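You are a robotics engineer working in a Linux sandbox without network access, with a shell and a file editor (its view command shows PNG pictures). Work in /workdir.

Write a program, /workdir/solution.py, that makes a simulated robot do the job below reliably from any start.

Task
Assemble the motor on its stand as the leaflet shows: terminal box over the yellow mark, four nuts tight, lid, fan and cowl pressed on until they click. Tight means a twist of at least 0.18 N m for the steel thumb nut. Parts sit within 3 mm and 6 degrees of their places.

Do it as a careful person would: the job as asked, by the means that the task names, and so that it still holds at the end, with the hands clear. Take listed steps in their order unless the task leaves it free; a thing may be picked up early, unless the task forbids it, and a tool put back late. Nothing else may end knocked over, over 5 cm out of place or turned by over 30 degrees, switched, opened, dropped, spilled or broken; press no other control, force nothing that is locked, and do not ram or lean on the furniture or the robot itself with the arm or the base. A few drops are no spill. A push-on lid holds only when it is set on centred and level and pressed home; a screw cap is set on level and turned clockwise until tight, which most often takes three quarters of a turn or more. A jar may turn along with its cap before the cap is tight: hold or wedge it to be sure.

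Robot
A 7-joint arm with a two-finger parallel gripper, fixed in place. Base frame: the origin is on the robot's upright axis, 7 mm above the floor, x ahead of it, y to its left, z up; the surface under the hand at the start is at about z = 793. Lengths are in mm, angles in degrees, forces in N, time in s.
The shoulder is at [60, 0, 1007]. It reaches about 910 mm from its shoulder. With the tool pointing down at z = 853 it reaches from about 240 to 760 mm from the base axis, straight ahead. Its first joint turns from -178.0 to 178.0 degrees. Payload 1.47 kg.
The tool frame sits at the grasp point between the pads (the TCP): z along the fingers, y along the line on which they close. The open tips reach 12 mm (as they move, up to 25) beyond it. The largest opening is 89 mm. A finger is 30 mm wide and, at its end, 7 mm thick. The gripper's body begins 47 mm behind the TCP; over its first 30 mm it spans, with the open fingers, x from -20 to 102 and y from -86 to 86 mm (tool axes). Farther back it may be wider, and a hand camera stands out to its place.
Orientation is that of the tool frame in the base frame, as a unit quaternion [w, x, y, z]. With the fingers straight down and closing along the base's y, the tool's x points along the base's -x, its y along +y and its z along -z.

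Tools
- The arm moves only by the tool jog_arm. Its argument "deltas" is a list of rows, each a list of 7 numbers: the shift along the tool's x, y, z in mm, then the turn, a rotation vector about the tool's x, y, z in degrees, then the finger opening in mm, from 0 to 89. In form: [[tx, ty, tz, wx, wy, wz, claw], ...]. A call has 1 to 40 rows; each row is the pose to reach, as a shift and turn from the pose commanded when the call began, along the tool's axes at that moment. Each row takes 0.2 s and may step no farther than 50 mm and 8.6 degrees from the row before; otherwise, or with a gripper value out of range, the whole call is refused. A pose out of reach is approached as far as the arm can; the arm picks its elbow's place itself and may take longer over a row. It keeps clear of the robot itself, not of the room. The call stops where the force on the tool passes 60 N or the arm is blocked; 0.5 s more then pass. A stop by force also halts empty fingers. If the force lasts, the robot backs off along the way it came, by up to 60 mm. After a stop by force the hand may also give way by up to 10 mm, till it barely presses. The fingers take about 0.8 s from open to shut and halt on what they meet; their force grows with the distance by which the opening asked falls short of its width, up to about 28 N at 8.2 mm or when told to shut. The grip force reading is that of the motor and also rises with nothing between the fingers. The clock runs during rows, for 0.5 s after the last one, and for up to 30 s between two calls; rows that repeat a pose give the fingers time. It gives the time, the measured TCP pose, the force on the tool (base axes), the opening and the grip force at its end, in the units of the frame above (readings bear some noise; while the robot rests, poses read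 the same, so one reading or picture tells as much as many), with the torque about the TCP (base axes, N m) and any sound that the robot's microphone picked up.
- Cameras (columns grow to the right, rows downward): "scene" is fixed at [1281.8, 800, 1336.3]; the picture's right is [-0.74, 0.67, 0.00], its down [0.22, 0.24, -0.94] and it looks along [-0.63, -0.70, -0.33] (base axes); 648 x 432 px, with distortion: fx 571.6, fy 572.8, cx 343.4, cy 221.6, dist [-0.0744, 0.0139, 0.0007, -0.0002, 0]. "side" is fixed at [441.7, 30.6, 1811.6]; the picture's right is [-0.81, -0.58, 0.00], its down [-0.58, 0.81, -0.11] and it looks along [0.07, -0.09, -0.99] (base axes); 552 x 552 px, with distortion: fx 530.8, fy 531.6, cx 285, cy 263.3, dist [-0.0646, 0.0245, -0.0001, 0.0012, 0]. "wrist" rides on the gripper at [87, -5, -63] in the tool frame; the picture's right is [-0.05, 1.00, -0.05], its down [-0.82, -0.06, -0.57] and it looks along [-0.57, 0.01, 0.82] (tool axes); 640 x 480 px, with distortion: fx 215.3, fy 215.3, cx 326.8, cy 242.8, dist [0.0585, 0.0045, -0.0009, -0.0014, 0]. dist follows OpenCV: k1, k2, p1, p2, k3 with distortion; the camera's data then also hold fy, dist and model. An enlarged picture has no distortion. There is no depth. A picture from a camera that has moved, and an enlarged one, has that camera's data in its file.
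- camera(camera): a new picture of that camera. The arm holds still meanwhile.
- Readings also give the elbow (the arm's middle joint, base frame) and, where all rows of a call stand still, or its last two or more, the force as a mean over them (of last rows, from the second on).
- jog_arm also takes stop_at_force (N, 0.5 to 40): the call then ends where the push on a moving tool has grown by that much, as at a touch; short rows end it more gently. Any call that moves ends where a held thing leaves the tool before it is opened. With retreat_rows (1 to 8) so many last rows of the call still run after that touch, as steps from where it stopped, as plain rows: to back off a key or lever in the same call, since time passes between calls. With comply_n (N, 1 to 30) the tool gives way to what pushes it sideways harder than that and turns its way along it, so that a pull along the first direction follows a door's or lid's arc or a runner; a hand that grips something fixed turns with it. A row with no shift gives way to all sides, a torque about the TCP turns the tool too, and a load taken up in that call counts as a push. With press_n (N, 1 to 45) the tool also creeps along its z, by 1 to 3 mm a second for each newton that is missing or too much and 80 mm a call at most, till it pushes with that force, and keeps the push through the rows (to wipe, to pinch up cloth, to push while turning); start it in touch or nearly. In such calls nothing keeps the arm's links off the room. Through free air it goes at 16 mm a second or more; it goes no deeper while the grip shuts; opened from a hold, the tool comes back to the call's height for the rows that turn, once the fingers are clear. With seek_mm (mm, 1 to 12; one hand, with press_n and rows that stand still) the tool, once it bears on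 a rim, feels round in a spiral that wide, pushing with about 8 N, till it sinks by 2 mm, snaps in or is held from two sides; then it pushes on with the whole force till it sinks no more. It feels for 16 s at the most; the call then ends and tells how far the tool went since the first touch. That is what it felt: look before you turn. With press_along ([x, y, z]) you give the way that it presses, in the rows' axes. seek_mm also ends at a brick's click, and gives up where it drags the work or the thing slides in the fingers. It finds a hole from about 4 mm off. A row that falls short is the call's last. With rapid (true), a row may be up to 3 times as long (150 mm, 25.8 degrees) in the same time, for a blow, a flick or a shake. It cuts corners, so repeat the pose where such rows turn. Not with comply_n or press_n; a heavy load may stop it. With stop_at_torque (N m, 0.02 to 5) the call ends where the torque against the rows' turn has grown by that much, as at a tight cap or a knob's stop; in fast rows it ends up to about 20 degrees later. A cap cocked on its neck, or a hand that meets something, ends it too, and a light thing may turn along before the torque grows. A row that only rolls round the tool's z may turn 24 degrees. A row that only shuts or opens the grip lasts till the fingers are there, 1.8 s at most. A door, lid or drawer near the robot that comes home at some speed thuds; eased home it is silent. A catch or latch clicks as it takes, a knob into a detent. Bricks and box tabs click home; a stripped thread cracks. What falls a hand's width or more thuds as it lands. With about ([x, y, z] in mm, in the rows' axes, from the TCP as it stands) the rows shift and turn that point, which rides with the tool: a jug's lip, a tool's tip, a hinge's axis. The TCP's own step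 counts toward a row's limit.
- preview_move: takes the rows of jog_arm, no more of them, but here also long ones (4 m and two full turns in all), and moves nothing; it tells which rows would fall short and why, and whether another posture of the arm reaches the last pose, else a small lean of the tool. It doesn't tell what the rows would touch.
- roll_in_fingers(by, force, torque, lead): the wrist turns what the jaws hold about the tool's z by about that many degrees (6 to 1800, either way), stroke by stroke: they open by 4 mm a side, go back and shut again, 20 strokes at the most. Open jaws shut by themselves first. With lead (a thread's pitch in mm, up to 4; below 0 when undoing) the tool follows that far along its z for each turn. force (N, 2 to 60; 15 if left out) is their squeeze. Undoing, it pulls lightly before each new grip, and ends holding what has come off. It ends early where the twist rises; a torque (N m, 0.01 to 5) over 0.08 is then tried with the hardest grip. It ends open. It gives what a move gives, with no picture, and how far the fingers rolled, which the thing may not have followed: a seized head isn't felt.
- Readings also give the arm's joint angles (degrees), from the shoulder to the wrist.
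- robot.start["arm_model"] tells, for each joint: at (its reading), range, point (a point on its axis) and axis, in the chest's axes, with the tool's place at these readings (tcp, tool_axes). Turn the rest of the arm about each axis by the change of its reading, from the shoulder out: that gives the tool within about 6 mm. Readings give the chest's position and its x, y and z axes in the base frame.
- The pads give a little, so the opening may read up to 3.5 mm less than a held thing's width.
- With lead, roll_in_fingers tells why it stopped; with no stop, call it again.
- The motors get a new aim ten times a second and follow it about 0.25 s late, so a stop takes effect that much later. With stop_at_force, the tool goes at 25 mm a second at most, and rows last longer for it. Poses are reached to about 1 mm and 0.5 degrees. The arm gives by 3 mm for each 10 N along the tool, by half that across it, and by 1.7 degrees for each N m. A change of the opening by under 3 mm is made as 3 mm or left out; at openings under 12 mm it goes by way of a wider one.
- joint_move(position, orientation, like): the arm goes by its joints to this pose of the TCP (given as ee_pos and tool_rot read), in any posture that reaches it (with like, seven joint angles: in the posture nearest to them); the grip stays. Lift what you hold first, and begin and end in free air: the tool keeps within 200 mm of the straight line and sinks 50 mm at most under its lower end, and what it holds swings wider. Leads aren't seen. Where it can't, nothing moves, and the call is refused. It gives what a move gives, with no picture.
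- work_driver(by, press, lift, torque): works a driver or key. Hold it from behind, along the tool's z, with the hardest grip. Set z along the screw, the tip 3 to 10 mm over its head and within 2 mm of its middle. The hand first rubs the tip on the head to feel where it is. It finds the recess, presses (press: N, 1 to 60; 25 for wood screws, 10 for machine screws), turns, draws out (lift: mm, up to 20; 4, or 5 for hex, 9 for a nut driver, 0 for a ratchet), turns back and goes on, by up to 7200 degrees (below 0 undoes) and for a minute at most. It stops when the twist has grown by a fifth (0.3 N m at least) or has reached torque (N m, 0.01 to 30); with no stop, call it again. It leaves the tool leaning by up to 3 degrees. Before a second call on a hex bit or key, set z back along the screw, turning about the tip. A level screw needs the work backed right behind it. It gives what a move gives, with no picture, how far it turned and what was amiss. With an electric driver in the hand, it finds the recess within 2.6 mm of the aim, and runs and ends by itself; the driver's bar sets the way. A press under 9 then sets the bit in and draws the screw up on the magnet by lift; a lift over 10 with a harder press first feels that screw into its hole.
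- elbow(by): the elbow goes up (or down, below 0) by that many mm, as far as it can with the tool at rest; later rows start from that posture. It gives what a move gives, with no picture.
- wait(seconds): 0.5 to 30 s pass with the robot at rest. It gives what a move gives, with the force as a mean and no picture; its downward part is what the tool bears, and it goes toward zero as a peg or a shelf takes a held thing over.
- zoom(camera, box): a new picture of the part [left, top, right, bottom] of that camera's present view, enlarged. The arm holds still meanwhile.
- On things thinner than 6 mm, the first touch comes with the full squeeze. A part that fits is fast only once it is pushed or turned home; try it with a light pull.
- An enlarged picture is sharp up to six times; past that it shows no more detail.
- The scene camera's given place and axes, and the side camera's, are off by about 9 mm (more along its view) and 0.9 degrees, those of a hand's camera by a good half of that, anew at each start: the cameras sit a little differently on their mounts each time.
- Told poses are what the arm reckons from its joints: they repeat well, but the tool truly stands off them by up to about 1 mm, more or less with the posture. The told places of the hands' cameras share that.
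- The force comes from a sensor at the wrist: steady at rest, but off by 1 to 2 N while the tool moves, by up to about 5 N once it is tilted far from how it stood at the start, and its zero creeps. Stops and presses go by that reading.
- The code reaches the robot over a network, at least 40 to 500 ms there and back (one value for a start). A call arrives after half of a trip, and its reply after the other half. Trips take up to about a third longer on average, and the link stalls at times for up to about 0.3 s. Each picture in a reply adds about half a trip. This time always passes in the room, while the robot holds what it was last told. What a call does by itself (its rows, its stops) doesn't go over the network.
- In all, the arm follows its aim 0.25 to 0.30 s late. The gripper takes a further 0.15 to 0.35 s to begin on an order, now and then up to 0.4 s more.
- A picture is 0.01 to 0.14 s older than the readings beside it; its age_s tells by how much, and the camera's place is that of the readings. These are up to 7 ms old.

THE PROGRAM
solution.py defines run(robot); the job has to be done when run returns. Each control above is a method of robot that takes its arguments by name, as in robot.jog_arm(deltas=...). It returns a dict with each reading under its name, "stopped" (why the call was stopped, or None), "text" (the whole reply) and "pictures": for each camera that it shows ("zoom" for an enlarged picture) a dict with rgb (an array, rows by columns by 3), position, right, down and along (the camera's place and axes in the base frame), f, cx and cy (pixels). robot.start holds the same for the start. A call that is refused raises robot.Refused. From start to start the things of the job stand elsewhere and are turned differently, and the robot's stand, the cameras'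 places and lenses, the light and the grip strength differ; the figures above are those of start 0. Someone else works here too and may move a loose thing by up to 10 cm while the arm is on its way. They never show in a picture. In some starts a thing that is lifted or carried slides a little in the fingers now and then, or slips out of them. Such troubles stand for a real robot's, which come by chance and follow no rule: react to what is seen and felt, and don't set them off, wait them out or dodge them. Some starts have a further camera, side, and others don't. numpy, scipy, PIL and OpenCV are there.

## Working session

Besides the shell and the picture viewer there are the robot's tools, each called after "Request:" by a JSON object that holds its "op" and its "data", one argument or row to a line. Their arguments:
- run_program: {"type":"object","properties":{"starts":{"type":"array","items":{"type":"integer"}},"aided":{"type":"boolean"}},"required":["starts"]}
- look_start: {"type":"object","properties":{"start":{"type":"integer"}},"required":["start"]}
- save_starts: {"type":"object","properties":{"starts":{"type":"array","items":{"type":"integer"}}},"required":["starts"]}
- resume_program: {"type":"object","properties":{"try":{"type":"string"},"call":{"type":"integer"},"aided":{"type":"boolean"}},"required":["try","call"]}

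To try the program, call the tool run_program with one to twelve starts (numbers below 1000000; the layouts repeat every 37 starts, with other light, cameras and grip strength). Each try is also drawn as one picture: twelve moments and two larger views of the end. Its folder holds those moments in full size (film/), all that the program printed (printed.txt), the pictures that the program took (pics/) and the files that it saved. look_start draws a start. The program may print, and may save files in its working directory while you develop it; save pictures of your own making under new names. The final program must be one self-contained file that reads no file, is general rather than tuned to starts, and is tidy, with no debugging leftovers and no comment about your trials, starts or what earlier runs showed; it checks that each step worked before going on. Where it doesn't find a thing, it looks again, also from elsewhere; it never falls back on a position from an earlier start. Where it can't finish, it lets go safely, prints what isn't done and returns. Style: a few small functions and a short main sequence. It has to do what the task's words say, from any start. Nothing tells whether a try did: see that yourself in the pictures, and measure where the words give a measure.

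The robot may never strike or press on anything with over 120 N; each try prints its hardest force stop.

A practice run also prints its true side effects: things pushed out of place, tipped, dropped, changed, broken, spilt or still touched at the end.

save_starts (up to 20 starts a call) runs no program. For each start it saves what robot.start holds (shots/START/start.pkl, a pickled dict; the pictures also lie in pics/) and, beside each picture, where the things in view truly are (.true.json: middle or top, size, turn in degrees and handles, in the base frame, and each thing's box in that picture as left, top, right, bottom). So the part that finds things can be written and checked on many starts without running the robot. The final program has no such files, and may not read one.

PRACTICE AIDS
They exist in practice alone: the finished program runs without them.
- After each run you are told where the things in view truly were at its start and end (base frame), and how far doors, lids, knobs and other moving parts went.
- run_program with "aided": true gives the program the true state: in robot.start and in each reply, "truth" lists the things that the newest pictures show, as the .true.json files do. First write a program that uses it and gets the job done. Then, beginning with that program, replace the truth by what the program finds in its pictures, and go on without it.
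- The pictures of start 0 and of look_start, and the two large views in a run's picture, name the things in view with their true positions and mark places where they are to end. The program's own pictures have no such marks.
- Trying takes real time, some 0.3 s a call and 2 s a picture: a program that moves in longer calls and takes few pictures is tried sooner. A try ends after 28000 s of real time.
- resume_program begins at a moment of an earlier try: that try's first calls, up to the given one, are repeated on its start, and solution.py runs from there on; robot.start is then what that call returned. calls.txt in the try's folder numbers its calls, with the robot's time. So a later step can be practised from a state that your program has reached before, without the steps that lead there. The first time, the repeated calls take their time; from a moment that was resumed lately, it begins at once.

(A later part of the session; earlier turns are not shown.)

```bash
cd /workdir && cat src/30_vision.py src/35_search.py src/38_bench.py
```

```text
# ---------------------------------------------------------------- pictures

def camera_pose(picture):
    axes = np.column_stack([picture["right"], picture["down"], picture["along"]])
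    return motion([*picture["position"], *Rotation.from_matrix(axes).as_rotvec(degrees=True)])


class View:
    """An undistorted picture, with its camera and the hand that carries it."""

    def __init__(self, picture, correction, carrier):
        self.told = camera_pose(picture)
        self.pose = self.told @ correction
        self.focal, self.centre = picture["f"], complex(picture["cx"], picture["cy"])
        self.tones = np.log(picture["rgb"].astype(np.float32) + 20) @ CHANNELS.T
        self.carrier = carrier
        self.picture = picture  #DBG

    def project(self, points):
        """Pixels as complex numbers: column + i row."""
        seen = carry(inverse(self.pose), points)
        return (seen[..., 0] + 1j * seen[..., 1]) / np.maximum(seen[..., 2], 1) * self.focal + self.centre

    def shows(self, pixels, margin=2):
        rows, columns = self.tones.shape[:2]
        return ((pixels.real >= margin) & (pixels.real < columns - 1 - margin)
                & (pixels.imag >= margin) & (pixels.imag < rows - 1 - margin))

    def scale_at(self, point):
        """Pixels to the mm."""
        return self.focal / max(carry(inverse(self.pose), point)[2], 30)

    def slopes(self, blur):
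        """The gradient of each channel as a complex number, levelling off at 1 on a clear edge."""
        smooth = cv2.GaussianBlur(self.tones, (0, 0), blur)
        slope = with_strongest(cv2.Sobel(smooth, -1, 1, 0) + 1j * cv2.Sobel(smooth, -1, 0, 1)) * np.float32(blur / 8)
        return slope / (np.abs(slope) + np.float32(0.02))

    def redness_at(self, point):
        return sample(self.tones, self.project([[point]]))[0, 0, 1] - np.median(self.tones[::8, ::8, 1])

    def hides(self, points, screens):
        return hidden_from(self.pose[:3, 3], points, [self.carrier, *screens])


def with_strongest(channels):
    strongest = np.take_along_axis(channels, np.abs(channels).argmax(axis=-1)[..., None], axis=-1)
    return np.concatenate([channels, strongest], axis=-1)


def hidden_from(lens, points, screens):
    """Which points lie behind one of the screening things."""
    steps = np.r_[0.8, 1.6, np.arange(2.5, 40, 1.5), np.arange(40, 500, 3.0)]
    lengths = np.maximum(norm(lens - points) - 50, 1)
    steps = np.minimum(steps[steps < lengths.max()], lengths[:, None])
    rays = points[:, None] + unit(lens - points)[:, None] * steps[..., None]
    hidden = np.zeros(rays.shape[:2], bool)
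    for thing in screens:
        near = norm(rays - thing.middle) < thing.shape.radius
        if near.any():
            hidden[near] |= thing.distance_to(rays[near]) < -0.35
    return hidden.any(axis=1)


def sample(image, pixels):
    return cv2.remap(image, pixels.real.astype(np.float32), pixels.imag.astype(np.float32), cv2.INTER_LINEAR,
                     borderMode=cv2.BORDER_REPLICATE)


def trace(view, poses, edges):
    """Pixels, inward normals and visibility of the edges, for poses in the camera's frame."""
    axes = np.swapaxes(poses[..., :3, :3], -1, -2)
    points = edges[:, 0:3] @ axes + poses[..., None, :3, 3]
    tangents, sides, rods = edges[:, 3:6] @ axes, edges[:, 6:9] @ axes, edges[:, 9:10]
    if rods.any():
        toward = np.sum(points * tangents, -1, keepdims=True) * tangents - points
        lean = np.minimum(rods / (norm(toward)[..., None] + 1e-6), 1)
        toward = unit(toward)
        points = points + rods * (lean * toward + np.sqrt(1 - lean ** 2) * np.cross(tangents, toward))
    flat = (points[..., 0] + 1j * points[..., 1]) / np.maximum(points[..., 2], 1)
    along = tangents[..., 0] + 1j * tangents[..., 1] - flat * tangents[..., 2]
    pixels = flat * view.focal + view.centre
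    facing = np.sum(sides * points, -1) <= 0
    if edges[:, 12].any():
        grazing = np.abs(edges[:, 12]) * (0.12 - 0.3 * norm(edges[:, 6:9])) * points[..., 2]
        facing &= edges[:, 12] * np.sum(axes[..., 2:, :] * points, -1) <= -grazing
    return pixels, -1j * along / (np.abs(along) + 1e-9), facing, points


def sights_of(thing, edges, views, screens):
    """Pairs of a view and those of the thing's edges that it shows."""
    sights = []
    for view in views:
        pixels, _, facing, points = trace(view, inverse(view.pose) @ thing.pose, edges)
        shown = facing & view.shows(pixels)
        if shown.any():
            shown[shown] = ~view.hides(carry(view.pose, points[shown]), [thing, *screens])
        sights += [(view, edges[shown])] * int(shown.sum() >= 8)
    return sights


def nearest_edges(view, pixels, normals, edges, span):
    """The best edge of the picture within span pixels along each normal, and how clear it is (0 to 1)."""
    offsets = np.linspace(-1, 1, 25)
    gap = max(0.8, span / 10)
    smooth = cv2.GaussianBlur(view.tones, (0, 0), gap)
    line = pixels[:, None] + normals[:, None] * offsets * span
    rows = np.arange(len(edges))
    rise = sum(way * sample(smooth, line + normals[:, None] * (way * gap + aside))
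               for way, aside in product((1, -1), (-2j, 0, 2j)))
    rise = with_strongest(rise)[rows, :, edges[:, 10].astype(int)] / 3
    rise = np.where(edges[:, 11:12] == 0, np.abs(rise), np.maximum(rise * edges[:, 11:12], 0))
    before, here, after = rise[:, :-2], rise[:, 1:-1], rise[:, 2:]
    clear = np.where((here >= before) & (here > after), here ** 2 / (here ** 2 + 0.02 ** 2), 0)
    best = (clear * here ** 0.3 * (1 - 0.6 * offsets[1:-1] ** 2)).argmax(axis=1)
    before, here, after = before[rows, best], here[rows, best], after[rows, best]
    between = np.clip((after - before) / (2 * (2 * here - before - after) + 1e-9), -0.5, 0.5)
    return line[rows, best + 1] + normals * between * span / 12, clear[rows, best]


def adjust(sights, relative, values, spread, spans):
    """Changes the values until relative(values, view), a pose in the camera, puts the edges on those of the views.

    spread tells how far each value is likely to be from 0, and spans how far to look for edges in each round.
    """
    values, spread, free = np.array(values, float), np.array(spread, float), np.flatnonzero(spread)
    for span in spans if sights else ():
        misses, slopes, weights = [], [], []
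        for view, edges in sights:
            pixels, normals, _, points = trace(view, relative(values, view), edges)
            scale = view.focal / max(np.median(points[:, 2]), 30)
            found, clear = nearest_edges(view, pixels, normals, edges, max(span * scale, 2))
            nudged = [trace(view, relative(values + 0.01 * np.eye(len(values))[k], view), edges)[0] for k in free]
            slopes.append(((np.array(nudged) - pixels) / normals).real.T / 0.01 / scale)
            misses.append(((found - pixels) / normals).real / scale)
            weights.append(clear)
        miss, slope, clear = np.concatenate(misses), np.concatenate(slopes), np.concatenate(weights)
        step, slack = np.zeros(len(free)), max(span / 4, 0.4 / scale)
        for widen in (3, 2, 1, 1, 1):
            weight = clear / (1 + ((miss - slope @ step) / (slack * widen)) ** 2) ** 2 / (2 * slack) ** 2
            step = np.linalg.solve(slope.T @ (slope * weight[:, None]) + np.diag(spread[free] ** -2),
                                   slope.T @ (weight * miss) - values[free] / spread[free] ** 2)
        values[free] += step
    return values


def likeness(view, slopes, poses, edges):
    """For each pose in the camera's frame, how well the edges agree with the picture's slopes (up to 1)."""
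    scores = []
    for batch in np.array_split(poses.astype(np.float32), len(poses) * len(edges) // 20000 + 1):
        pixels, normals, facing, _ = trace(view, batch, edges)
        shown = view.shows(pixels) & facing
        pixels = (pixels + np.complex64(0.5 + 0.5j)) * shown
        slope = slopes[pixels.imag.astype(int), pixels.real.astype(int), edges[:, 10].astype(int)] * normals.conj()
        across = np.where(edges[:, 11] == 0, np.abs(slope.real), slope.real * edges[:, 11])
        scores.append(np.sum((across - 0.7 * np.abs(slope.imag)) * shown, axis=1) / np.maximum(facing.sum(axis=1), 1))
    return np.concatenate(scores)


def agreement(sights, poses, middle, blur):
    """For each pose, the sum of the likeness of all edges in sight, in pictures blurred by so many mm."""
    return sum((len(edges) * likeness(view, view.slopes(max(1.2, blur * view.scale_at(middle))),
                                      inverse(view.pose) @ poses, edges) for view, edges in sights), np.zeros(len(poses)))


def evidence(thing, edges, views, screens):
    """How clearly the views show these edges of the thing; a mere glimpse counts for less."""
    sights = sights_of(thing, edges, views, screens)
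    count = max(sum(len(shown) for _, shown in sights), 0.3 * min(len(edges), len(thing.shape.bold)))
    return float(agreement(sights, thing.pose[None], thing.middle, 0.4)[0] / count / thing.clarity)


def fit(thing, views, screens=(), axes=np.eye(3)):
    """The thing where the views show it, within its play along and about the axes."""
    pivot = shift(*thing.middle)
    pivot[:3, :3] = axes
    rest, play, dice = inverse(pivot) @ thing.pose, np.array(thing.play, float), np.random.default_rng(0)
    sights, best = sights_of(thing, thing.edges, views, screens), np.zeros((1, 6))
    for share in (1.0, 0.35, 0.15, 0.07):
        tries = best[dice.integers(len(best), size=700)] + share * dice.normal(size=(700, 6)) * (play > 0.5)
        scores = agreement(sights, pivot @ motion(tries * play) @ rest, thing.middle, 0.4 + 0.25 * share * play[:3].max())
        best = tries[np.argsort(0.5 * norm(tries) ** 2 - scores)[:12]]
    found = replace(thing, pose=pivot @ motion(best[0] * play) @ rest)
    sights = sights_of(found, np.r_[thing.edges, thing.shape.fine], views, screens)
    six = adjust(sights, lambda values, view: inverse(view.pose) @ pivot @ motion(values) @ rest,
                 best[0] * play, play, (2, 1.5, 1.5, 1, 0.7, 0.7))
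    found = replace(thing, pose=pivot @ motion(six) @ rest)
    found.score = evidence(found, thing.edges, views, screens)
    DBG.fit(found, views, screens)  #DBG
    return found


def calibrate(stand, views):
    """The stand and the correction to the camera's told pose that fit all views together."""
    correction = np.eye(4)
    for spans in ((14, 14, 10, 10, 7), (7, 5, 4, 3, 2), (2, 1.5, 1, 0.7, 0.7)):
        values = adjust(sights_of(stand, STAND.bold, views, []),
                        lambda guess, view: inverse(view.pose @ motion(guess[6:])) @ stand.pose @ motion(guess[:6]),
                        np.zeros(12), [20, 20, 20, 0, 0, 10, 5, 5, 5, 0.7, 0.7, 0.7], spans)
        stand, correction = Thing(STAND, stand.pose @ motion(values[:6]), FIRM), correction @ motion(values[6:])
        for view in views:
            view.pose = view.told @ correction
    stand.score = evidence(stand, STAND.bold, views, [])
    DBG.fit(stand, views, [])  #DBG
    return stand, correction
def candidates(shape, rest, view, level, count, screens=()):
    """The likeliest places in a view for a shape that rests in this way on a surface at that level."""
    step, camera = np.clip(shape.radius / 9, 3.0, 9.0), inverse(view.pose)
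    swing = min(20.0, 80 * step / shape.radius)
    centre = view.pose[:3, 3] + view.pose[:3, 2] * (level - view.pose[2, 3]) / view.pose[2, 2]
    blur = max(1.0, 0.55 * step * view.scale_at(centre))
    places = grid(centre, 400, step)
    places = places[view.shows(view.project(places + carry(rest, shape.middle)))]
    slopes, poses, scores, models = view.slopes(blur), [], [], []
    for yaw in np.arange(0, (shape.period or 1) if abs(rest[2, 2]) > 0.99 else 360, swing):
        model = Thing(shape, shift(*centre) @ turn(z=yaw) @ rest)
        edges = model.edges
        if len(edges) > len(shape.bold):
            points = carry(view.pose, trace(view, camera @ model.pose, edges)[3])
            edges = edges[~hidden_from(view.pose[:3, 3], points, [model])]
        tries = np.tile(camera @ turn(z=yaw) @ rest, (len(places), 1, 1))
        tries[:, :3, 3] += places @ camera[:3, :3].T
        tries = tries[np.argsort(-likeness(view, slopes, tries, edges[:28]))[:len(tries) // 50 + 10]]
        poses.extend(view.pose @ tries)
        scores.extend(likeness(view, slopes, tries, edges))
        models += [edges] * len(tries)
    poses, left = np.reshape(poses, (-1, 4, 4)), np.argsort(scores)[::-1]
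    middles = poses[:, :3, :3] @ shape.middle + poses[:, :3, 3]
    nudges = motion(np.array(list(product(np.linspace(-0.8, 0.8, 5), repeat=3))) @ np.diag([step] * 5 + [swing])[[0, 1, 5]])
    slopes, found = view.slopes(max(0.8, blur / 2.5)), []
    while len(left) and len(found) < 3 * count:
        pose, middle = poses[left[0]], middles[left[0]]
        alike = norm(middles[left] - middle) < 2.5 * step
        if not view.hides(middle[None], screens)[0] and (shape is not NUT or view.redness_at(middle + 7) < 0.15):
            tries = about(middle, nudges) @ pose
            scores = likeness(view, slopes, camera @ tries, models[left[0]])
            found.append(Thing(shape, tries[scores.argmax()], score=scores.max() / model.clarity))
            alike &= norm(poses[left, :3, :2] - pose[:3, :2]).max(axis=1) < 0.4
        left = left[~alike]
    return best_first(found)[:count]


def best_first(things):
    return sorted(things, key=lambda thing: -thing.score)
# ---------------------------------------------------------------- what is on the bench

KIT = {LEAFLET: 1, STATOR: 1, SHIELD: 1, COWL: 1, BEARING: 2, LID: 1, BOARD: 1, FAN: 1, HOLDER: 1, ROTOR: 1, NUT: 4}
LYING = shift(z=18.5) @ turn(y=90) @ shift(z=-66)
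LEANING = [shift(z=5 + 66 * np.cos(np.radians(lean))) @ turn(y=lean) @ shift(z=-66) for lean in range(0, 80, 14)]
RESTS = {LEAFLET: turn(x=60), ROTOR: LYING}
TUMBLES = {NUT: [(47, 0), (90, 0), (180, 0)], BEARING: [(90, 0)], BOARD: [(90, 0), (0, 90), (155, 0)],
           LID: [(90, 0), (0, 90), (180, 0)], FAN: [(147, 0), (180, 0)], COWL: [(90, 0), (180, 0)],
           SHIELD: [(180, 0)], STATOR: [(0, 90), (0, -90), (-90, 0)]}
HINTED, SEEN, SURE = 0.35, 0.45, 0.62


def rests_of(shape):
    """The ways in which a shape may lie, the usual one first."""
    others = LEANING if shape is ROTOR else [shape.resting(turn(*tilt)) for tilt in TUMBLES.get(shape, ())]
    return [RESTS.get(shape, np.eye(4)), *others]


def right_way_round(rotor, views, screens):
    """The rotor or its reverse, whichever has the ends of its shaft where the views show them."""
    reverse = replace(rotor, pose=rotor.pose @ about([0, 0, 66], turn(x=180)))
    DBG.log('ends', [round(evidence(way, ROTOR.fine, views, screens), 2) for way in (rotor, reverse)])  #DBG
    return max(rotor, reverse, key=lambda way: evidence(way, ROTOR.fine, views, screens))


class Bench:
    """The stand with the parts put on it (motor), and the other things round it (loose)."""

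    def __init__(self, stand):
        self.level, self.motor, self.loose = stand.pose[2, 3], [stand], []
        self.used, self.suspects = [stand.middle[:2]], []

    def others(self, *left_out):
        return [thing for thing in self.motor + self.loose if thing not in left_out]

    def skin(self, *left_out):
        return np.concatenate([thing.skin for thing in self.others(*left_out)])

    def all_of(self, shape):
        return [thing for thing in self.others() if thing.shape is shape]

    def missing(self, shape):
        return KIT[shape] - len(self.all_of(shape))

    def has_room(self, thing):
        if norm((thing.middle - SHOULDER)[:2]) < 190 or norm(thing.middle - self.motor[0].middle) > 480:
            return False
        return all(other.distance_to(thing.skin).min() > -4 and norm(other.middle - thing.middle) > 12
                   for other in self.others())

    def hunches(self, shape, rests, views, heights=(0,)):
        """Poses worth a closer look for a missing thing: the best few for each way that it may lie."""
        found = []
        for rest, height in product(rests, heights):
            hunches = best_first(hunch for view in views for hunch in candidates(
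                shape, rest, view, self.level + height, KIT[shape] + 2, self.others()))
            count = 2 * self.missing(shape) + len(views) // 3 * self.missing(shape)
            found += [hunch for hunch in hunches if hunch.score > HINTED and self.has_room(hunch)][:count]
        return found

    def find(self, shape, rests, views, heights=(0,)):
        """Adds what the views show of a kind of thing, and notes what merely looks like it."""
        play = ON_TABLE if len(rests) * len(heights) == 1 else ANYHOW
        hunches = self.hunches(shape, rests, views, heights) if self.missing(shape) else []
        DBG.found = []  #DBG
        for thing in best_first(fit(replace(hunch, play=play), views, self.others()) for hunch in hunches):
            DBG.found.append(thing)  #DBG
            if self.missing(shape) and thing.score > SURE and self.has_room(thing):
                self.loose.append(thing)
            elif thing.score > SEEN:
                self.suspects.append(thing)

    def likeliest_suspects(self, shape):
        suspects, self.suspects, kept = self.suspects, [], []
        for thing in best_first(suspects):
            if thing.shape is shape and self.has_room(thing) and all(norm(thing.middle - k.middle) > 25 for k in kept):
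                kept.append(thing)
        return kept[:5]

    def make_out(self, thing, views):
        """The thing as close views show it, whichever way up it is."""
        def best_of(poses, play=ANYHOW):
            fits = [fit(Thing(shape, pose, play), views, self.others()) for pose in poses]
            for found in fits:
                found.score -= 0.05 * max(0, self.level - found.skin[:, 2].min() - 1)
            DBG.log('hunches', ' '.join('%.0f:%.2f' % (angle_between(t.pose[:3, 2], UP), t.score) for t in best_first(fits)))  #DBG
            return best_first(fits)[0]

        shape = thing.shape
        if thing.skin[:, 2].min() > self.level + 30:
            found = best_of(shift(z=height) @ thing.pose for height in range(0, 49, 8))
        else:
            found = best_of(hunch.pose for hunch in [thing, *self.hunches(shape, rests_of(shape), views)])
        if shape is ROTOR:
            return best_of([right_way_round(found, views, self.others()).pose])
        if (180, 0) in TUMBLES[shape] or abs(found.pose[2, 2]) < 0.5:
            found = best_of(found.pose @ about(shape.middle, turn(*flip)) for flip in ((0, 0), (180, 0), (0, 180)))
        if found.pose[2, 2] < 0.97:
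            return found
        upright = best_of([shift(*found.pose[:3, 3]) @ turn(z=heading(found.pose[:3, 0]))], (2, 2, 2, 0, 0, 4))
        return upright if upright.score > found.score - 0.06 else found

    def update(self, views, wanted):
        """Follows the things on the table that the views show, forgets those that are gone, and seeks the wanted."""
        for thing in list(self.loose):
            shown = sum(len(edges) for _, edges in sights_of(thing, thing.edges, views, self.others(thing)))
            if thing.shape in GRASPS and thing.play == ON_TABLE and shown > 0.35 * len(thing.shape.bold):
                found = fit(thing, views, self.others(thing))
                thing.pose, thing.score = found.pose, found.score
                if thing.score < SEEN:
                    self.loose.remove(thing)
        for shape in KIT:
            self.find(shape, rests_of(shape)[:1], views)
        for shape in wanted:
            self.find(shape, rests_of(shape)[1:], views)
        DBG.log('bench', ' '.join('%s %.2f' % (t.shape.name.split()[-1], t.score) for t in self.loose), 'missing', [s.name for s in KIT if self.missing(s)])  #DBG
        self.used += [thing.middle[:2] for thing in self.loose if thing.score > 0.45]

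    def free_places(self, part):
        """Poses for the part on bare table, between places where things have been seen and within easy reach."""
        hull = cv2.convexHull(np.float32(self.used))
        spots = np.array([spot for spot in grid(self.motor[0].pose[:3, 3], 420, 12)
                          if 300 < norm((spot - SHOULDER)[:2]) < 660 and cv2.pointPolygonTest(hull, spot[:2], True) > 10])
        room = np.min([other.distance_to(spots + 10 * UP) - other.middle[2] / 2 + self.level / 2
                       for other in self.others(part)], axis=0)
        merit = np.minimum(room - part.shape.radius, 30) - 0.02 * norm(spots - part.middle)
        merit -= 0.1 * np.maximum(norm((spots - SHOULDER)[:, :2]) - 560, 0)
        yaws = (60, 120, 150, -60, -120, -150) if part.shape is ROTOR else range(0, 360, 30)
        rest, places = rests_of(part.shape)[0], []
        for _ in range(4):
            spot = spots[merit.argmax()]
            places += [shift(*spot) @ turn(z=yaw + bearing_of(spot)) @ rest for yaw in yaws]
            merit[norm(spots - spot) < 50] = -np.inf
        places = [place for place in places
                  if all(other.distance_to(carry(place, part.shape.skin)).min() > 6 for other in self.others(part))]
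        return [rolled for place in places for rolled in turns_of(ROTOR, place)] if part.shape is ROTOR else places
```

```bash
cd /workdir && cat src/40_arm.py src/45_eye.py src/50_plan.py src/55_seats.py
```

```text
# ---------------------------------------------------------------- the arm

SHOULDER = np.array([60.0, 0.0, 1007.0])
UPPER_ARM, FOREARM, FOREARM_CRANK, WRIST_OFFSET, HAND_LENGTH = 297.7, 351.2, 0.2263, 76.0, 246.7
FULL_STRETCH, ROLL_LIMIT, WIDE_OPEN = 642.0, 165.0, 89.0
DOWN = turn(x=180)
GIVE = np.array([[0.55, 0, 0.35], [0, 1.1, 0], [0.35, 0, 1.35]]) / 1000  # mm per N and mm of reach: out, across, up


def bearing_of(point):
    return heading(point - SHOULDER)


def stretch_of(tool):
    """The distance from shoulder to wrist that a pose of the tool takes."""
    hub = carry(inverse(tool), SHOULDER) + [0, 0, HAND_LENGTH]
    return np.hypot(hub[2], norm(hub[:2]) - WRIST_OFFSET)


def posture_of(tool):
    """The elbow, the wrist and the last two joints' angles for a pose of the tool, with the elbow up."""
    axis = tool[:3, 2]
    hub = tool[:3, 3] - HAND_LENGTH * axis
    outward = hub - SHOULDER
    offset = unit(outward - (outward @ axis) * axis)
    for _ in range(4):
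        wrist = hub - WRIST_OFFSET * offset
        line, span = unit(wrist - SHOULDER), min(norm(wrist - SHOULDER), UPPER_ARM + FOREARM - 1)
        across = unit(np.cross(UP, line))
        run = (span ** 2 + UPPER_ARM ** 2 - FOREARM ** 2) / (2 * span)
        elbow = SHOULDER + run * line + np.sqrt(max(UPPER_ARM ** 2 - run ** 2, 0)) * np.cross(line, across)
        forearm = unit(wrist - elbow + FOREARM_CRANK * np.cross(across, wrist - elbow))
        bend = forearm - (forearm @ axis) * axis
        offset = unit(0.15 * offset + bend * np.sign(bend @ offset))
    return elbow, wrist, heading([forearm @ axis, forearm @ offset]), -heading(offset @ tool[:3, :3])


def attitude_of(tool, last_joint=None):
    """The tool's lean (two numbers) and roll, seen from the shoulder."""
    local = turn(z=-bearing_of(tool[:3, 3])) @ tool
    lean = unit(np.cross(-UP, local[:3, 2])) * angle_between(-UP, local[:3, 2])
    near = -(posture_of(tool)[3] if last_joint is None else last_joint)
    return np.r_[lean[:2], near + wrap(heading((turn(*-lean) @ local)[:3, 0]) - near)]


def tool_at(point, attitude):
    point = np.asarray(point, float)
    return shift(*point) @ turn(z=bearing_of(point)) @ turn(*attitude[:2]) @ turn(z=attitude[2]) @ DOWN


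def within_reach(tool):
    """The pose, leaning outward as far as the arm's length calls for."""
    axis = unit(np.cross(tool[:3, 3] - SHOULDER, UP))
    for _ in range(70):
        if stretch_of(tool) <= FULL_STRETCH:
            break
        tool = about(tool[:3, 3], turn(*axis)) @ tool
    return tool


def steps_between(start, end, step=45.0, swing=8.0):
    six = six_of(inverse(start) @ end)
    count = int(max(norm(six[:3]) / step, norm(six[3:]) / swing)) + 1
    return [start @ motion(six * (k + 1) / count) for k in range(count)]


class Arm:
    """Moves the tool to poses in the base frame, keeping track of the pose that is commanded (aim)."""

    def __init__(self, robot):
        self.robot = robot
        self.note(robot.start)
        self.aim = self.pose
        self.claw = min(self.opening, WIDE_OPEN)
        self.clicked = False

    def note(self, reply):
        w, x, y, z = reply["tool_rot"]
        self.pose = motion([*reply["ee_pos"], *Rotation.from_quat([x, y, z, w]).as_rotvec(degrees=True)])
        self.force = np.array(reply.get("mean force", reply["contact_force"]))
        self.torque = np.array(reply["ft_torque"])
        self.opening, self.joints, self.text = reply["opening"], reply["joint angles"], reply["text"]
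        self.stopped, self.heard = bool(reply["stopped"]), reply.get("heard")

    def rows_for(self, poses):
        return [[*six_of(inverse(self.aim) @ pose), self.claw] for pose in poses]

    def send(self, rows, **options):
        """One call through these rows. Tells whether it came to their end."""
        self.note(self.robot.jog_arm(deltas=np.array(rows, float).tolist(), **options))
        self.clicked |= any(sound in str(self.heard) for sound in ("snap", "click"))
        if self.stopped or "out of reach" in self.text:
            self.aim = self.pose
            if "left the tool" in self.text:
                raise Trouble("a part slipped out of the fingers")
            return False
        self.aim = self.aim @ motion(rows[-1][:6])
        return True

    def follow(self, poses, step=45.0):
        """Goes through the poses in free air."""
        path = [pose for start, end in zip([self.aim, *poses], poses) for pose in steps_between(start, end, step)]
        path += path[-1:]
        while path:
            rows = self.rows_for(path[:40])
            count = min([k for k, row in enumerate(rows) if norm(row[3:6]) > 160] + [40])
            if not self.send(rows[:count]):
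                raise Trouble("the arm did not get through")
            path = path[count:]
        if norm(six_of(inverse(self.aim) @ self.pose)) > 1.7 and norm(self.force) < 2.5: DBG.log('MISS', six_of(inverse(self.aim) @ self.pose))  #DBG
        if norm(self.force) < 2.5:
            self.aim = self.aim @ motion(0.3 * six_of(inverse(self.aim) @ self.pose))

    def move(self, pose, step=45.0):
        self.follow([pose], step)

    def rise(self, height, step=45.0):
        self.follow([within_reach(shift(z=height * share) @ self.aim) for share in (0.5, 1)], step)

    def route(self, goal):
        """Poses across to the goal at the level of the lower end, with the last joint kept inside its range."""
        level = min(self.aim[2, 3], goal[2, 3])
        first = np.r_[self.aim[:2, 3], level, attitude_of(self.aim, self.joints[6])]
        last = np.r_[goal[:2, 3], level, attitude_of(goal)]
        count = int(max(norm((last - first)[:3]) / 36, norm((last - first)[3:]) / 6.2)) + 2
        return [tool_at(step[:3], step[3:]) for step in np.linspace(first, last, count)]

    def grip(self, opening):
        self.claw = float(np.clip(opening, 0, WIDE_OPEN))
        self.send(self.rows_for([self.aim] * 3))

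    def feel(self, goal, force):
        """Moves straight toward a pose until it meets that force. Tells whether it did."""
        start, way = self.aim, six_of(inverse(self.aim) @ goal)
        if self.send(self.rows_for(steps_between(start, goal, max(2.0, norm(way[:3]) / 39))), stop_at_force=force):
            return False
        if not self.stopped:
            raise Trouble("a pose is out of reach")
        self.aim = start @ motion(way * (carry(inverse(start), self.pose[:3, 3]) @ way[:3]) / norm(way[:3]) ** 2)
        return True

    def press(self, way, limit, done):
        """Presses that way, harder and harder up to the limit, until done(). The arm gives, so it steers by feel."""
        start, zero, peaks = self.pose, self.force, 0
        frame = turn(z=bearing_of(start[:3, 3]))[:3, :3]
        give = frame @ GIVE @ frame.T * norm(start[:3, 3] - SHOULDER)
        for _ in range(22):
            force = min((self.force - zero)[2] + 8, limit)
            upright = about(self.aim[:3, 3], turn(*six_of(start @ inverse(self.pose))[3:]))
            step = give @ (force * way + self.force - zero) - (self.pose - start)[:3, 3] * [0.8, 0.8, 0]
            self.send(self.rows_for([shift(*step) @ upright @ self.aim] * 4))
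            peaks += force == limit
            if done() or peaks == 3 or self.stopped:
                break
        DBG.log('pressed', self.force - zero, (self.pose - start)[:3, 3], self.heard)  #DBG
        self.move(shift(*self.pose[:3, 3] - start[:3, 3]) @ start, 6)

    def helix(self, centre, angle, pitch=0.0):
        """Rows that turn the tool about the upright through a point, following a thread of that pitch."""
        axis, rows = self.aim[2, :3], []
        upright = axis[2] < -0.9997
        axis, pivot = (-UP, np.zeros(3)) if upright else (axis, carry(inverse(self.aim), centre))
        for part in np.linspace(0, angle, int(abs(angle) / (23 if upright else 8.4)) + 2)[1:]:
            moved = pivot - carry(turn(*axis * part), pivot) + axis * pitch * part / 360
            rows.append([*moved, *axis * part, self.claw])
        return rows

    def settle(self, tool):
        """Goes by the joints to a pose in free air, ending with the elbow up."""
        x, y, z, w = map(float, Rotation.from_matrix(tool[:3, :3]).as_quat())
        like = [float(bearing_of(tool[:3, 3])), 0, 0, 110, 0, 70, float(posture_of(tool)[3])]
        self.note(self.robot.joint_move(position=tool[:3, 3].tolist(), orientation=[w, x, y, z], like=like))
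        self.aim = self.pose
class Eye:
    """The wrist camera."""

    def __init__(self, robot, arm):
        self.robot, self.arm = robot, arm
        self.lens = robot.camera(camera="wrist")["pictures"]["wrist"]
        self.mount = inverse(arm.pose) @ camera_pose(self.lens)
        self.correction = np.eye(4)

    def post(self, point, height, lean=15.0, aside=0.0):
        """A pose of the tool that has the camera about this high over a point, which the fingers leave in sight."""
        tool = tool_at(point, [aside, -lean, 0])
        sight = carry(turn(y=-17), UP) * height + self.mount[:3, 3]
        for _ in range(3):
            tool = within_reach(shift(*point - carry(tool, sight)) @ tool)
        return tool

    def view(self, point, radius):
        """An enlarged picture of what lies within the radius of a point."""
        seen = carry(inverse(self.arm.pose @ self.mount @ self.correction), point)
        depth, focal, size = max(seen[2], 30), self.lens["f"], np.array(self.lens["rgb"].shape[1::-1])
        flat = seen[:2] / depth
        half = size * min(0.5, radius * focal * norm(seen) / depth ** 2 / size[1])
        pixel = flat * (1 + self.lens.get("dist", [0])[0] * flat @ flat) * focal + [self.lens["cx"], self.lens["cy"]]
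        pixel = np.clip(pixel, half, size - half)
        reply = self.robot.zoom(camera="wrist", box=[int(value) for value in np.r_[pixel - half, pixel + half]])
        return View(reply["pictures"]["zoom"], self.correction, Thing(hand(round(self.arm.opening)), self.arm.pose))
# ---------------------------------------------------------------- planning grasps

GAP = 4.0
STEEP, SLANTED = (0, 10, -10, 20, -20), (30, -30, 38, -38, 45, -45, 52, -52, 60, -60)
ROUND, SQUARE = range(0, 360, 15), range(0, 360, 90)


@dataclass
class Grasp:
    """The tool's pose in the frame of a part, the part's width between the fingers, and whether it suits a seat."""
    pose: np.ndarray
    width: float
    tilt: float
    cost: float
    seats: bool = False
    gap: float = GAP

    @property
    def opening(self):
        return self.width and self.width + 2 * self.gap

    def tips(self, shape):
        """How the part may be tilted when it is let go on the table, each with its cost."""
        angles = {max(0, abs(self.tilt) - lean) for lean in range(17, 80, 8)}
        return [(angle / 2, shape.resting(turn(*self.pose[:3, 1] * angle * np.sign(self.tilt)))) for angle in angles]


def grasps(width, level, floor, yaws, tilts=STEEP + SLANTED, offsets=(0,), depth=0.0, cost=0.0):
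    """Grasps with the finger tips at that level of the part's axis, or depth beyond, and no corner below floor."""
    found = []
    for yaw, tilt, offset in product(yaws, tilts, offsets):
        corner = np.sign(tilt) * max(0, 15 - (level - floor) / (abs(np.sin(np.radians(tilt))) + 1e-6))
        pose = turn(z=yaw) @ shift(offset, 0, level) @ turn(y=tilt) @ DOWN @ shift(-corner, 0, depth - tip_reach(width))
        found.append(Grasp(pose, width, tilt, cost + abs(offset) / 20, tilt in STEEP and not cost))
    return found


def askew(width, length, level):
    """Grasps for a box that can't be reached squarely: the closing fingers turn it, or hold it by its corners."""
    return [replace(grasp, gap=GAP + (np.abs(grasp.pose[:2, 1]) @ (length, width) - width) / 2)
            for grasp in grasps(width, level, 2, range(0, 360, 10), SLANTED, cost=25)]


@lru_cache
def grasps_all_round(shape):
    """Grasps for a part that lies on another face."""
    return [Grasp(turn(z=yaw) @ shift(z=level) @ turn(y=tilt) @ DOWN @ shift(aside, 0, 4 - tip_reach(width)),
                  width, tilt, 1 + abs(aside) / 5)
            for width, level, yaws in BELTS.get(shape, ())
            for yaw, tilt, aside in product(yaws, range(-180, 180, 8), (-10, 0, 10))]


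ACROSS = [sign * tilt for sign in (1, -1) for tilt in (30, 45, 55, 65, 75, 85)]
GRASPS = {
    BEARING: grasps(30, 3.2, 1.3, ROUND),
    # The stator swings between the finger tips unless they close in line with its terminal box.
    STATOR: grasps(70.8, 57, 56, (0, 180)) + sum((grasps(70.8, 62, 56, [yaw], cost=1 + abs(wrap(yaw, 180)) / 10)
                                                  for yaw in ROUND), []),
    BOARD: grasps(28, 8, 2, (90, 270), offsets=(0, 4, -4)) + grasps(20, 8, 2, (0, 180)) + askew(20, 28, 8),
    LID: grasps(40.3, 11, 2, (90, 270), offsets=(0, 6, -6)) + grasps(32.3, 11, 2, (0, 180)) + askew(32.3, 40.3, 11),
    ROTOR: grasps(9.6, 108, 0, ROUND, STEEP) + grasps(37, 66, 0, ROUND, ACROSS, depth=8)
    + grasps(9.6, 114, 0, ROUND, ACROSS, depth=7, cost=12),
    SHIELD: grasps(66, 8, 2, SQUARE),
    NUT: grasps(23.7, 8.5, 2, ROUND, SLANTED) + grasps(23.7, 8.5, 7.5, ROUND, STEEP),
    FAN: grasps(18, 13, 11.5, ROUND),
    COWL: grasps(70.8, 20, 3, ROUND),
}
BELTS = {  # width, level and yaws at which a tumbled part can be gripped
    BEARING: [(30, 4.5, ROUND)], STATOR: [(70.8, 62, ROUND)], BOARD: [(28, 8.5, (90, 270)), (20, 8.5, (0, 180))],
    LID: [(40.3, 12, (90, 270)), (32.3, 12, (0, 180))], SHIELD: [(66, 5, SQUARE), (66, 9, SQUARE)],
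    NUT: [(23.7, 7, ROUND), (23.7, 10, ROUND)], FAN: [(58, 2, ROUND)], COWL: [(70.8, 12, ROUND), (70.8, 22, ROUND)],
}


def strain(tool):
    """How awkward a pose of the tool is for the arm; infinite where it is out of reach."""
    if tool[2, 2] > -0.1 or not 140 < stretch_of(tool) <= FULL_STRETCH:
        return np.inf
    _, _, bend, roll = posture_of(tool)
    if abs(roll) > ROLL_LIMIT or not 12 < bend < 150:
        return np.inf
    lean = angle_between(tool[:3, 2], -UP)
    return (roll / 130) ** 2 + lean / 10 + (lean / 40) ** 2 + 12 * abs(tool[2, 1])


def clearance(tool, opening, points, level):
    """How far the hand and the wrist stay from the points and the table, with a margin that grows toward the wrist."""
    shape = hand(round(opening))
    local = carry(inverse(tool), points)
    local = local[np.all(np.abs(local - [30, 0, -120]) < [115, 120, 195], axis=1)]
    gaps = distance_to(shape.solids, local) + 0.05 * np.minimum(local[:, 2] + 25, 0)
    table = carry(tool, shape.skin)[:, 2] - level + 0.05 * np.minimum(shape.skin[:, 2] + 25, 0)
    elbow, wrist, _, _ = posture_of(tool)
    joints = [norm(points[::7] - joint).min() - 70 for joint in (wrist, 0.7 * wrist + 0.3 * elbow)]
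    return min(gaps.min(initial=25), 6 * (table.min() - 0.3), *joints)


def crowding(tool, opening, points, level):
    gap = clearance(tool, opening, points, level)
    return np.inf if gap < 0.4 else 0.5 * max(0, 4 - gap) ** 2 + 0.15 * max(0, 10 - gap)


def plan(bench, part, choices, places, ways=(), tipped=False):
    """The best of the grasps for taking the part to one of the places, with that place, or None.

    ways are further motions of the part about its place that the arm has to be able to make. A part that cannot
    be righted in one go may be left tipped.
    """
    around = bench.skin(part)
    best, least, tried = None, np.inf, 0
    for cost, grasp in cheapest((strain(part.pose @ grasp.pose) + grasp.cost + tipped * abs(grasp.tilt) / 3, grasp)
                                for grasp in choices):
        if cost >= least or tried > 25:
            break
        cost += crowding(part.pose @ grasp.pose, grasp.opening, around, bench.level)
        if cost >= least or clearance(part.pose @ grasp.pose, grasp.opening, part.skin, 0) < 1:
            continue
        tried += best is not None
        tips = grasp.tips(part.shape) if tipped else [(0, np.eye(4))]
        for more, place in cheapest((extra + strain(place @ tip @ grasp.pose), place @ tip)
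                                    for (extra, tip), place in product(tips, places) if cost + extra < least):
            if cost + more >= least:
                break
            more += crowding(place @ grasp.pose, grasp.opening, around, bench.level)
            if cost + more < least and all(strain(tool) + crowding(tool, grasp.width, around, bench.level) < np.inf
                                           for tool in (about(place[:3, 3], way) @ place @ grasp.pose for way in ways)):
                best, least = (grasp, place), cost + more
    DBG.cost = least  #DBG
    return best


def cheapest(pairs):
    return sorted((pair for pair in pairs if pair[0] < np.inf), key=lambda pair: pair[0])


def turns_of(shape, pose):
    """All the poses in which a shape looks the same as in this one."""
    return [pose @ turn(z=yaw) for yaw in range(0, 360, shape.period if shape.period > 45 else 15)]
# ---------------------------------------------------------------- the job

@dataclass
class Seat:
    """Where a part belongs on its base.

    It is lined up at the height hover and lowered until it meets that force. Below the height slack it is home or
    will drop home; below the height mouth it has entered a press fit.
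    """
    shape: Shape
    base: Shape
    at: tuple
    hover: float
    force: float = 8.0
    slack: float = 2.2
    mouth: float = 0.0
    clicks: bool = False


NUT_SEATS = [Seat(NUT, STAND, (*at, 140), 22, 4) for at in STUDS]
BODY = [Seat(BEARING, STAND, (0, 0, 51), 28, slack=4.2), Seat(STATOR, STAND, (0, 0, 48), 28),
        Seat(BOARD, STATOR, (0, -53, 46), 40), Seat(LID, STATOR, (0, -53, 46.5), 40, clicks=True),
        Seat(ROTOR, STAND, (0, 0, 22), 115, 10), Seat(BEARING, ROTOR, (0, 0, 94.5), 64, mouth=42.3),
        Seat(SHIELD, STAND, (0, 0, 121.3), 50, 5)]
COVERS = [Seat(FAN, SHIELD, (0, 0, 23.2), 50, mouth=12, clicks=True),
          Seat(COWL, SHIELD, (0, 0, 13.3), 45, 5, clicks=True)]
IN_HOLDER = Seat(ROTOR, HOLDER, (0, 0, 5.5), 55)
```

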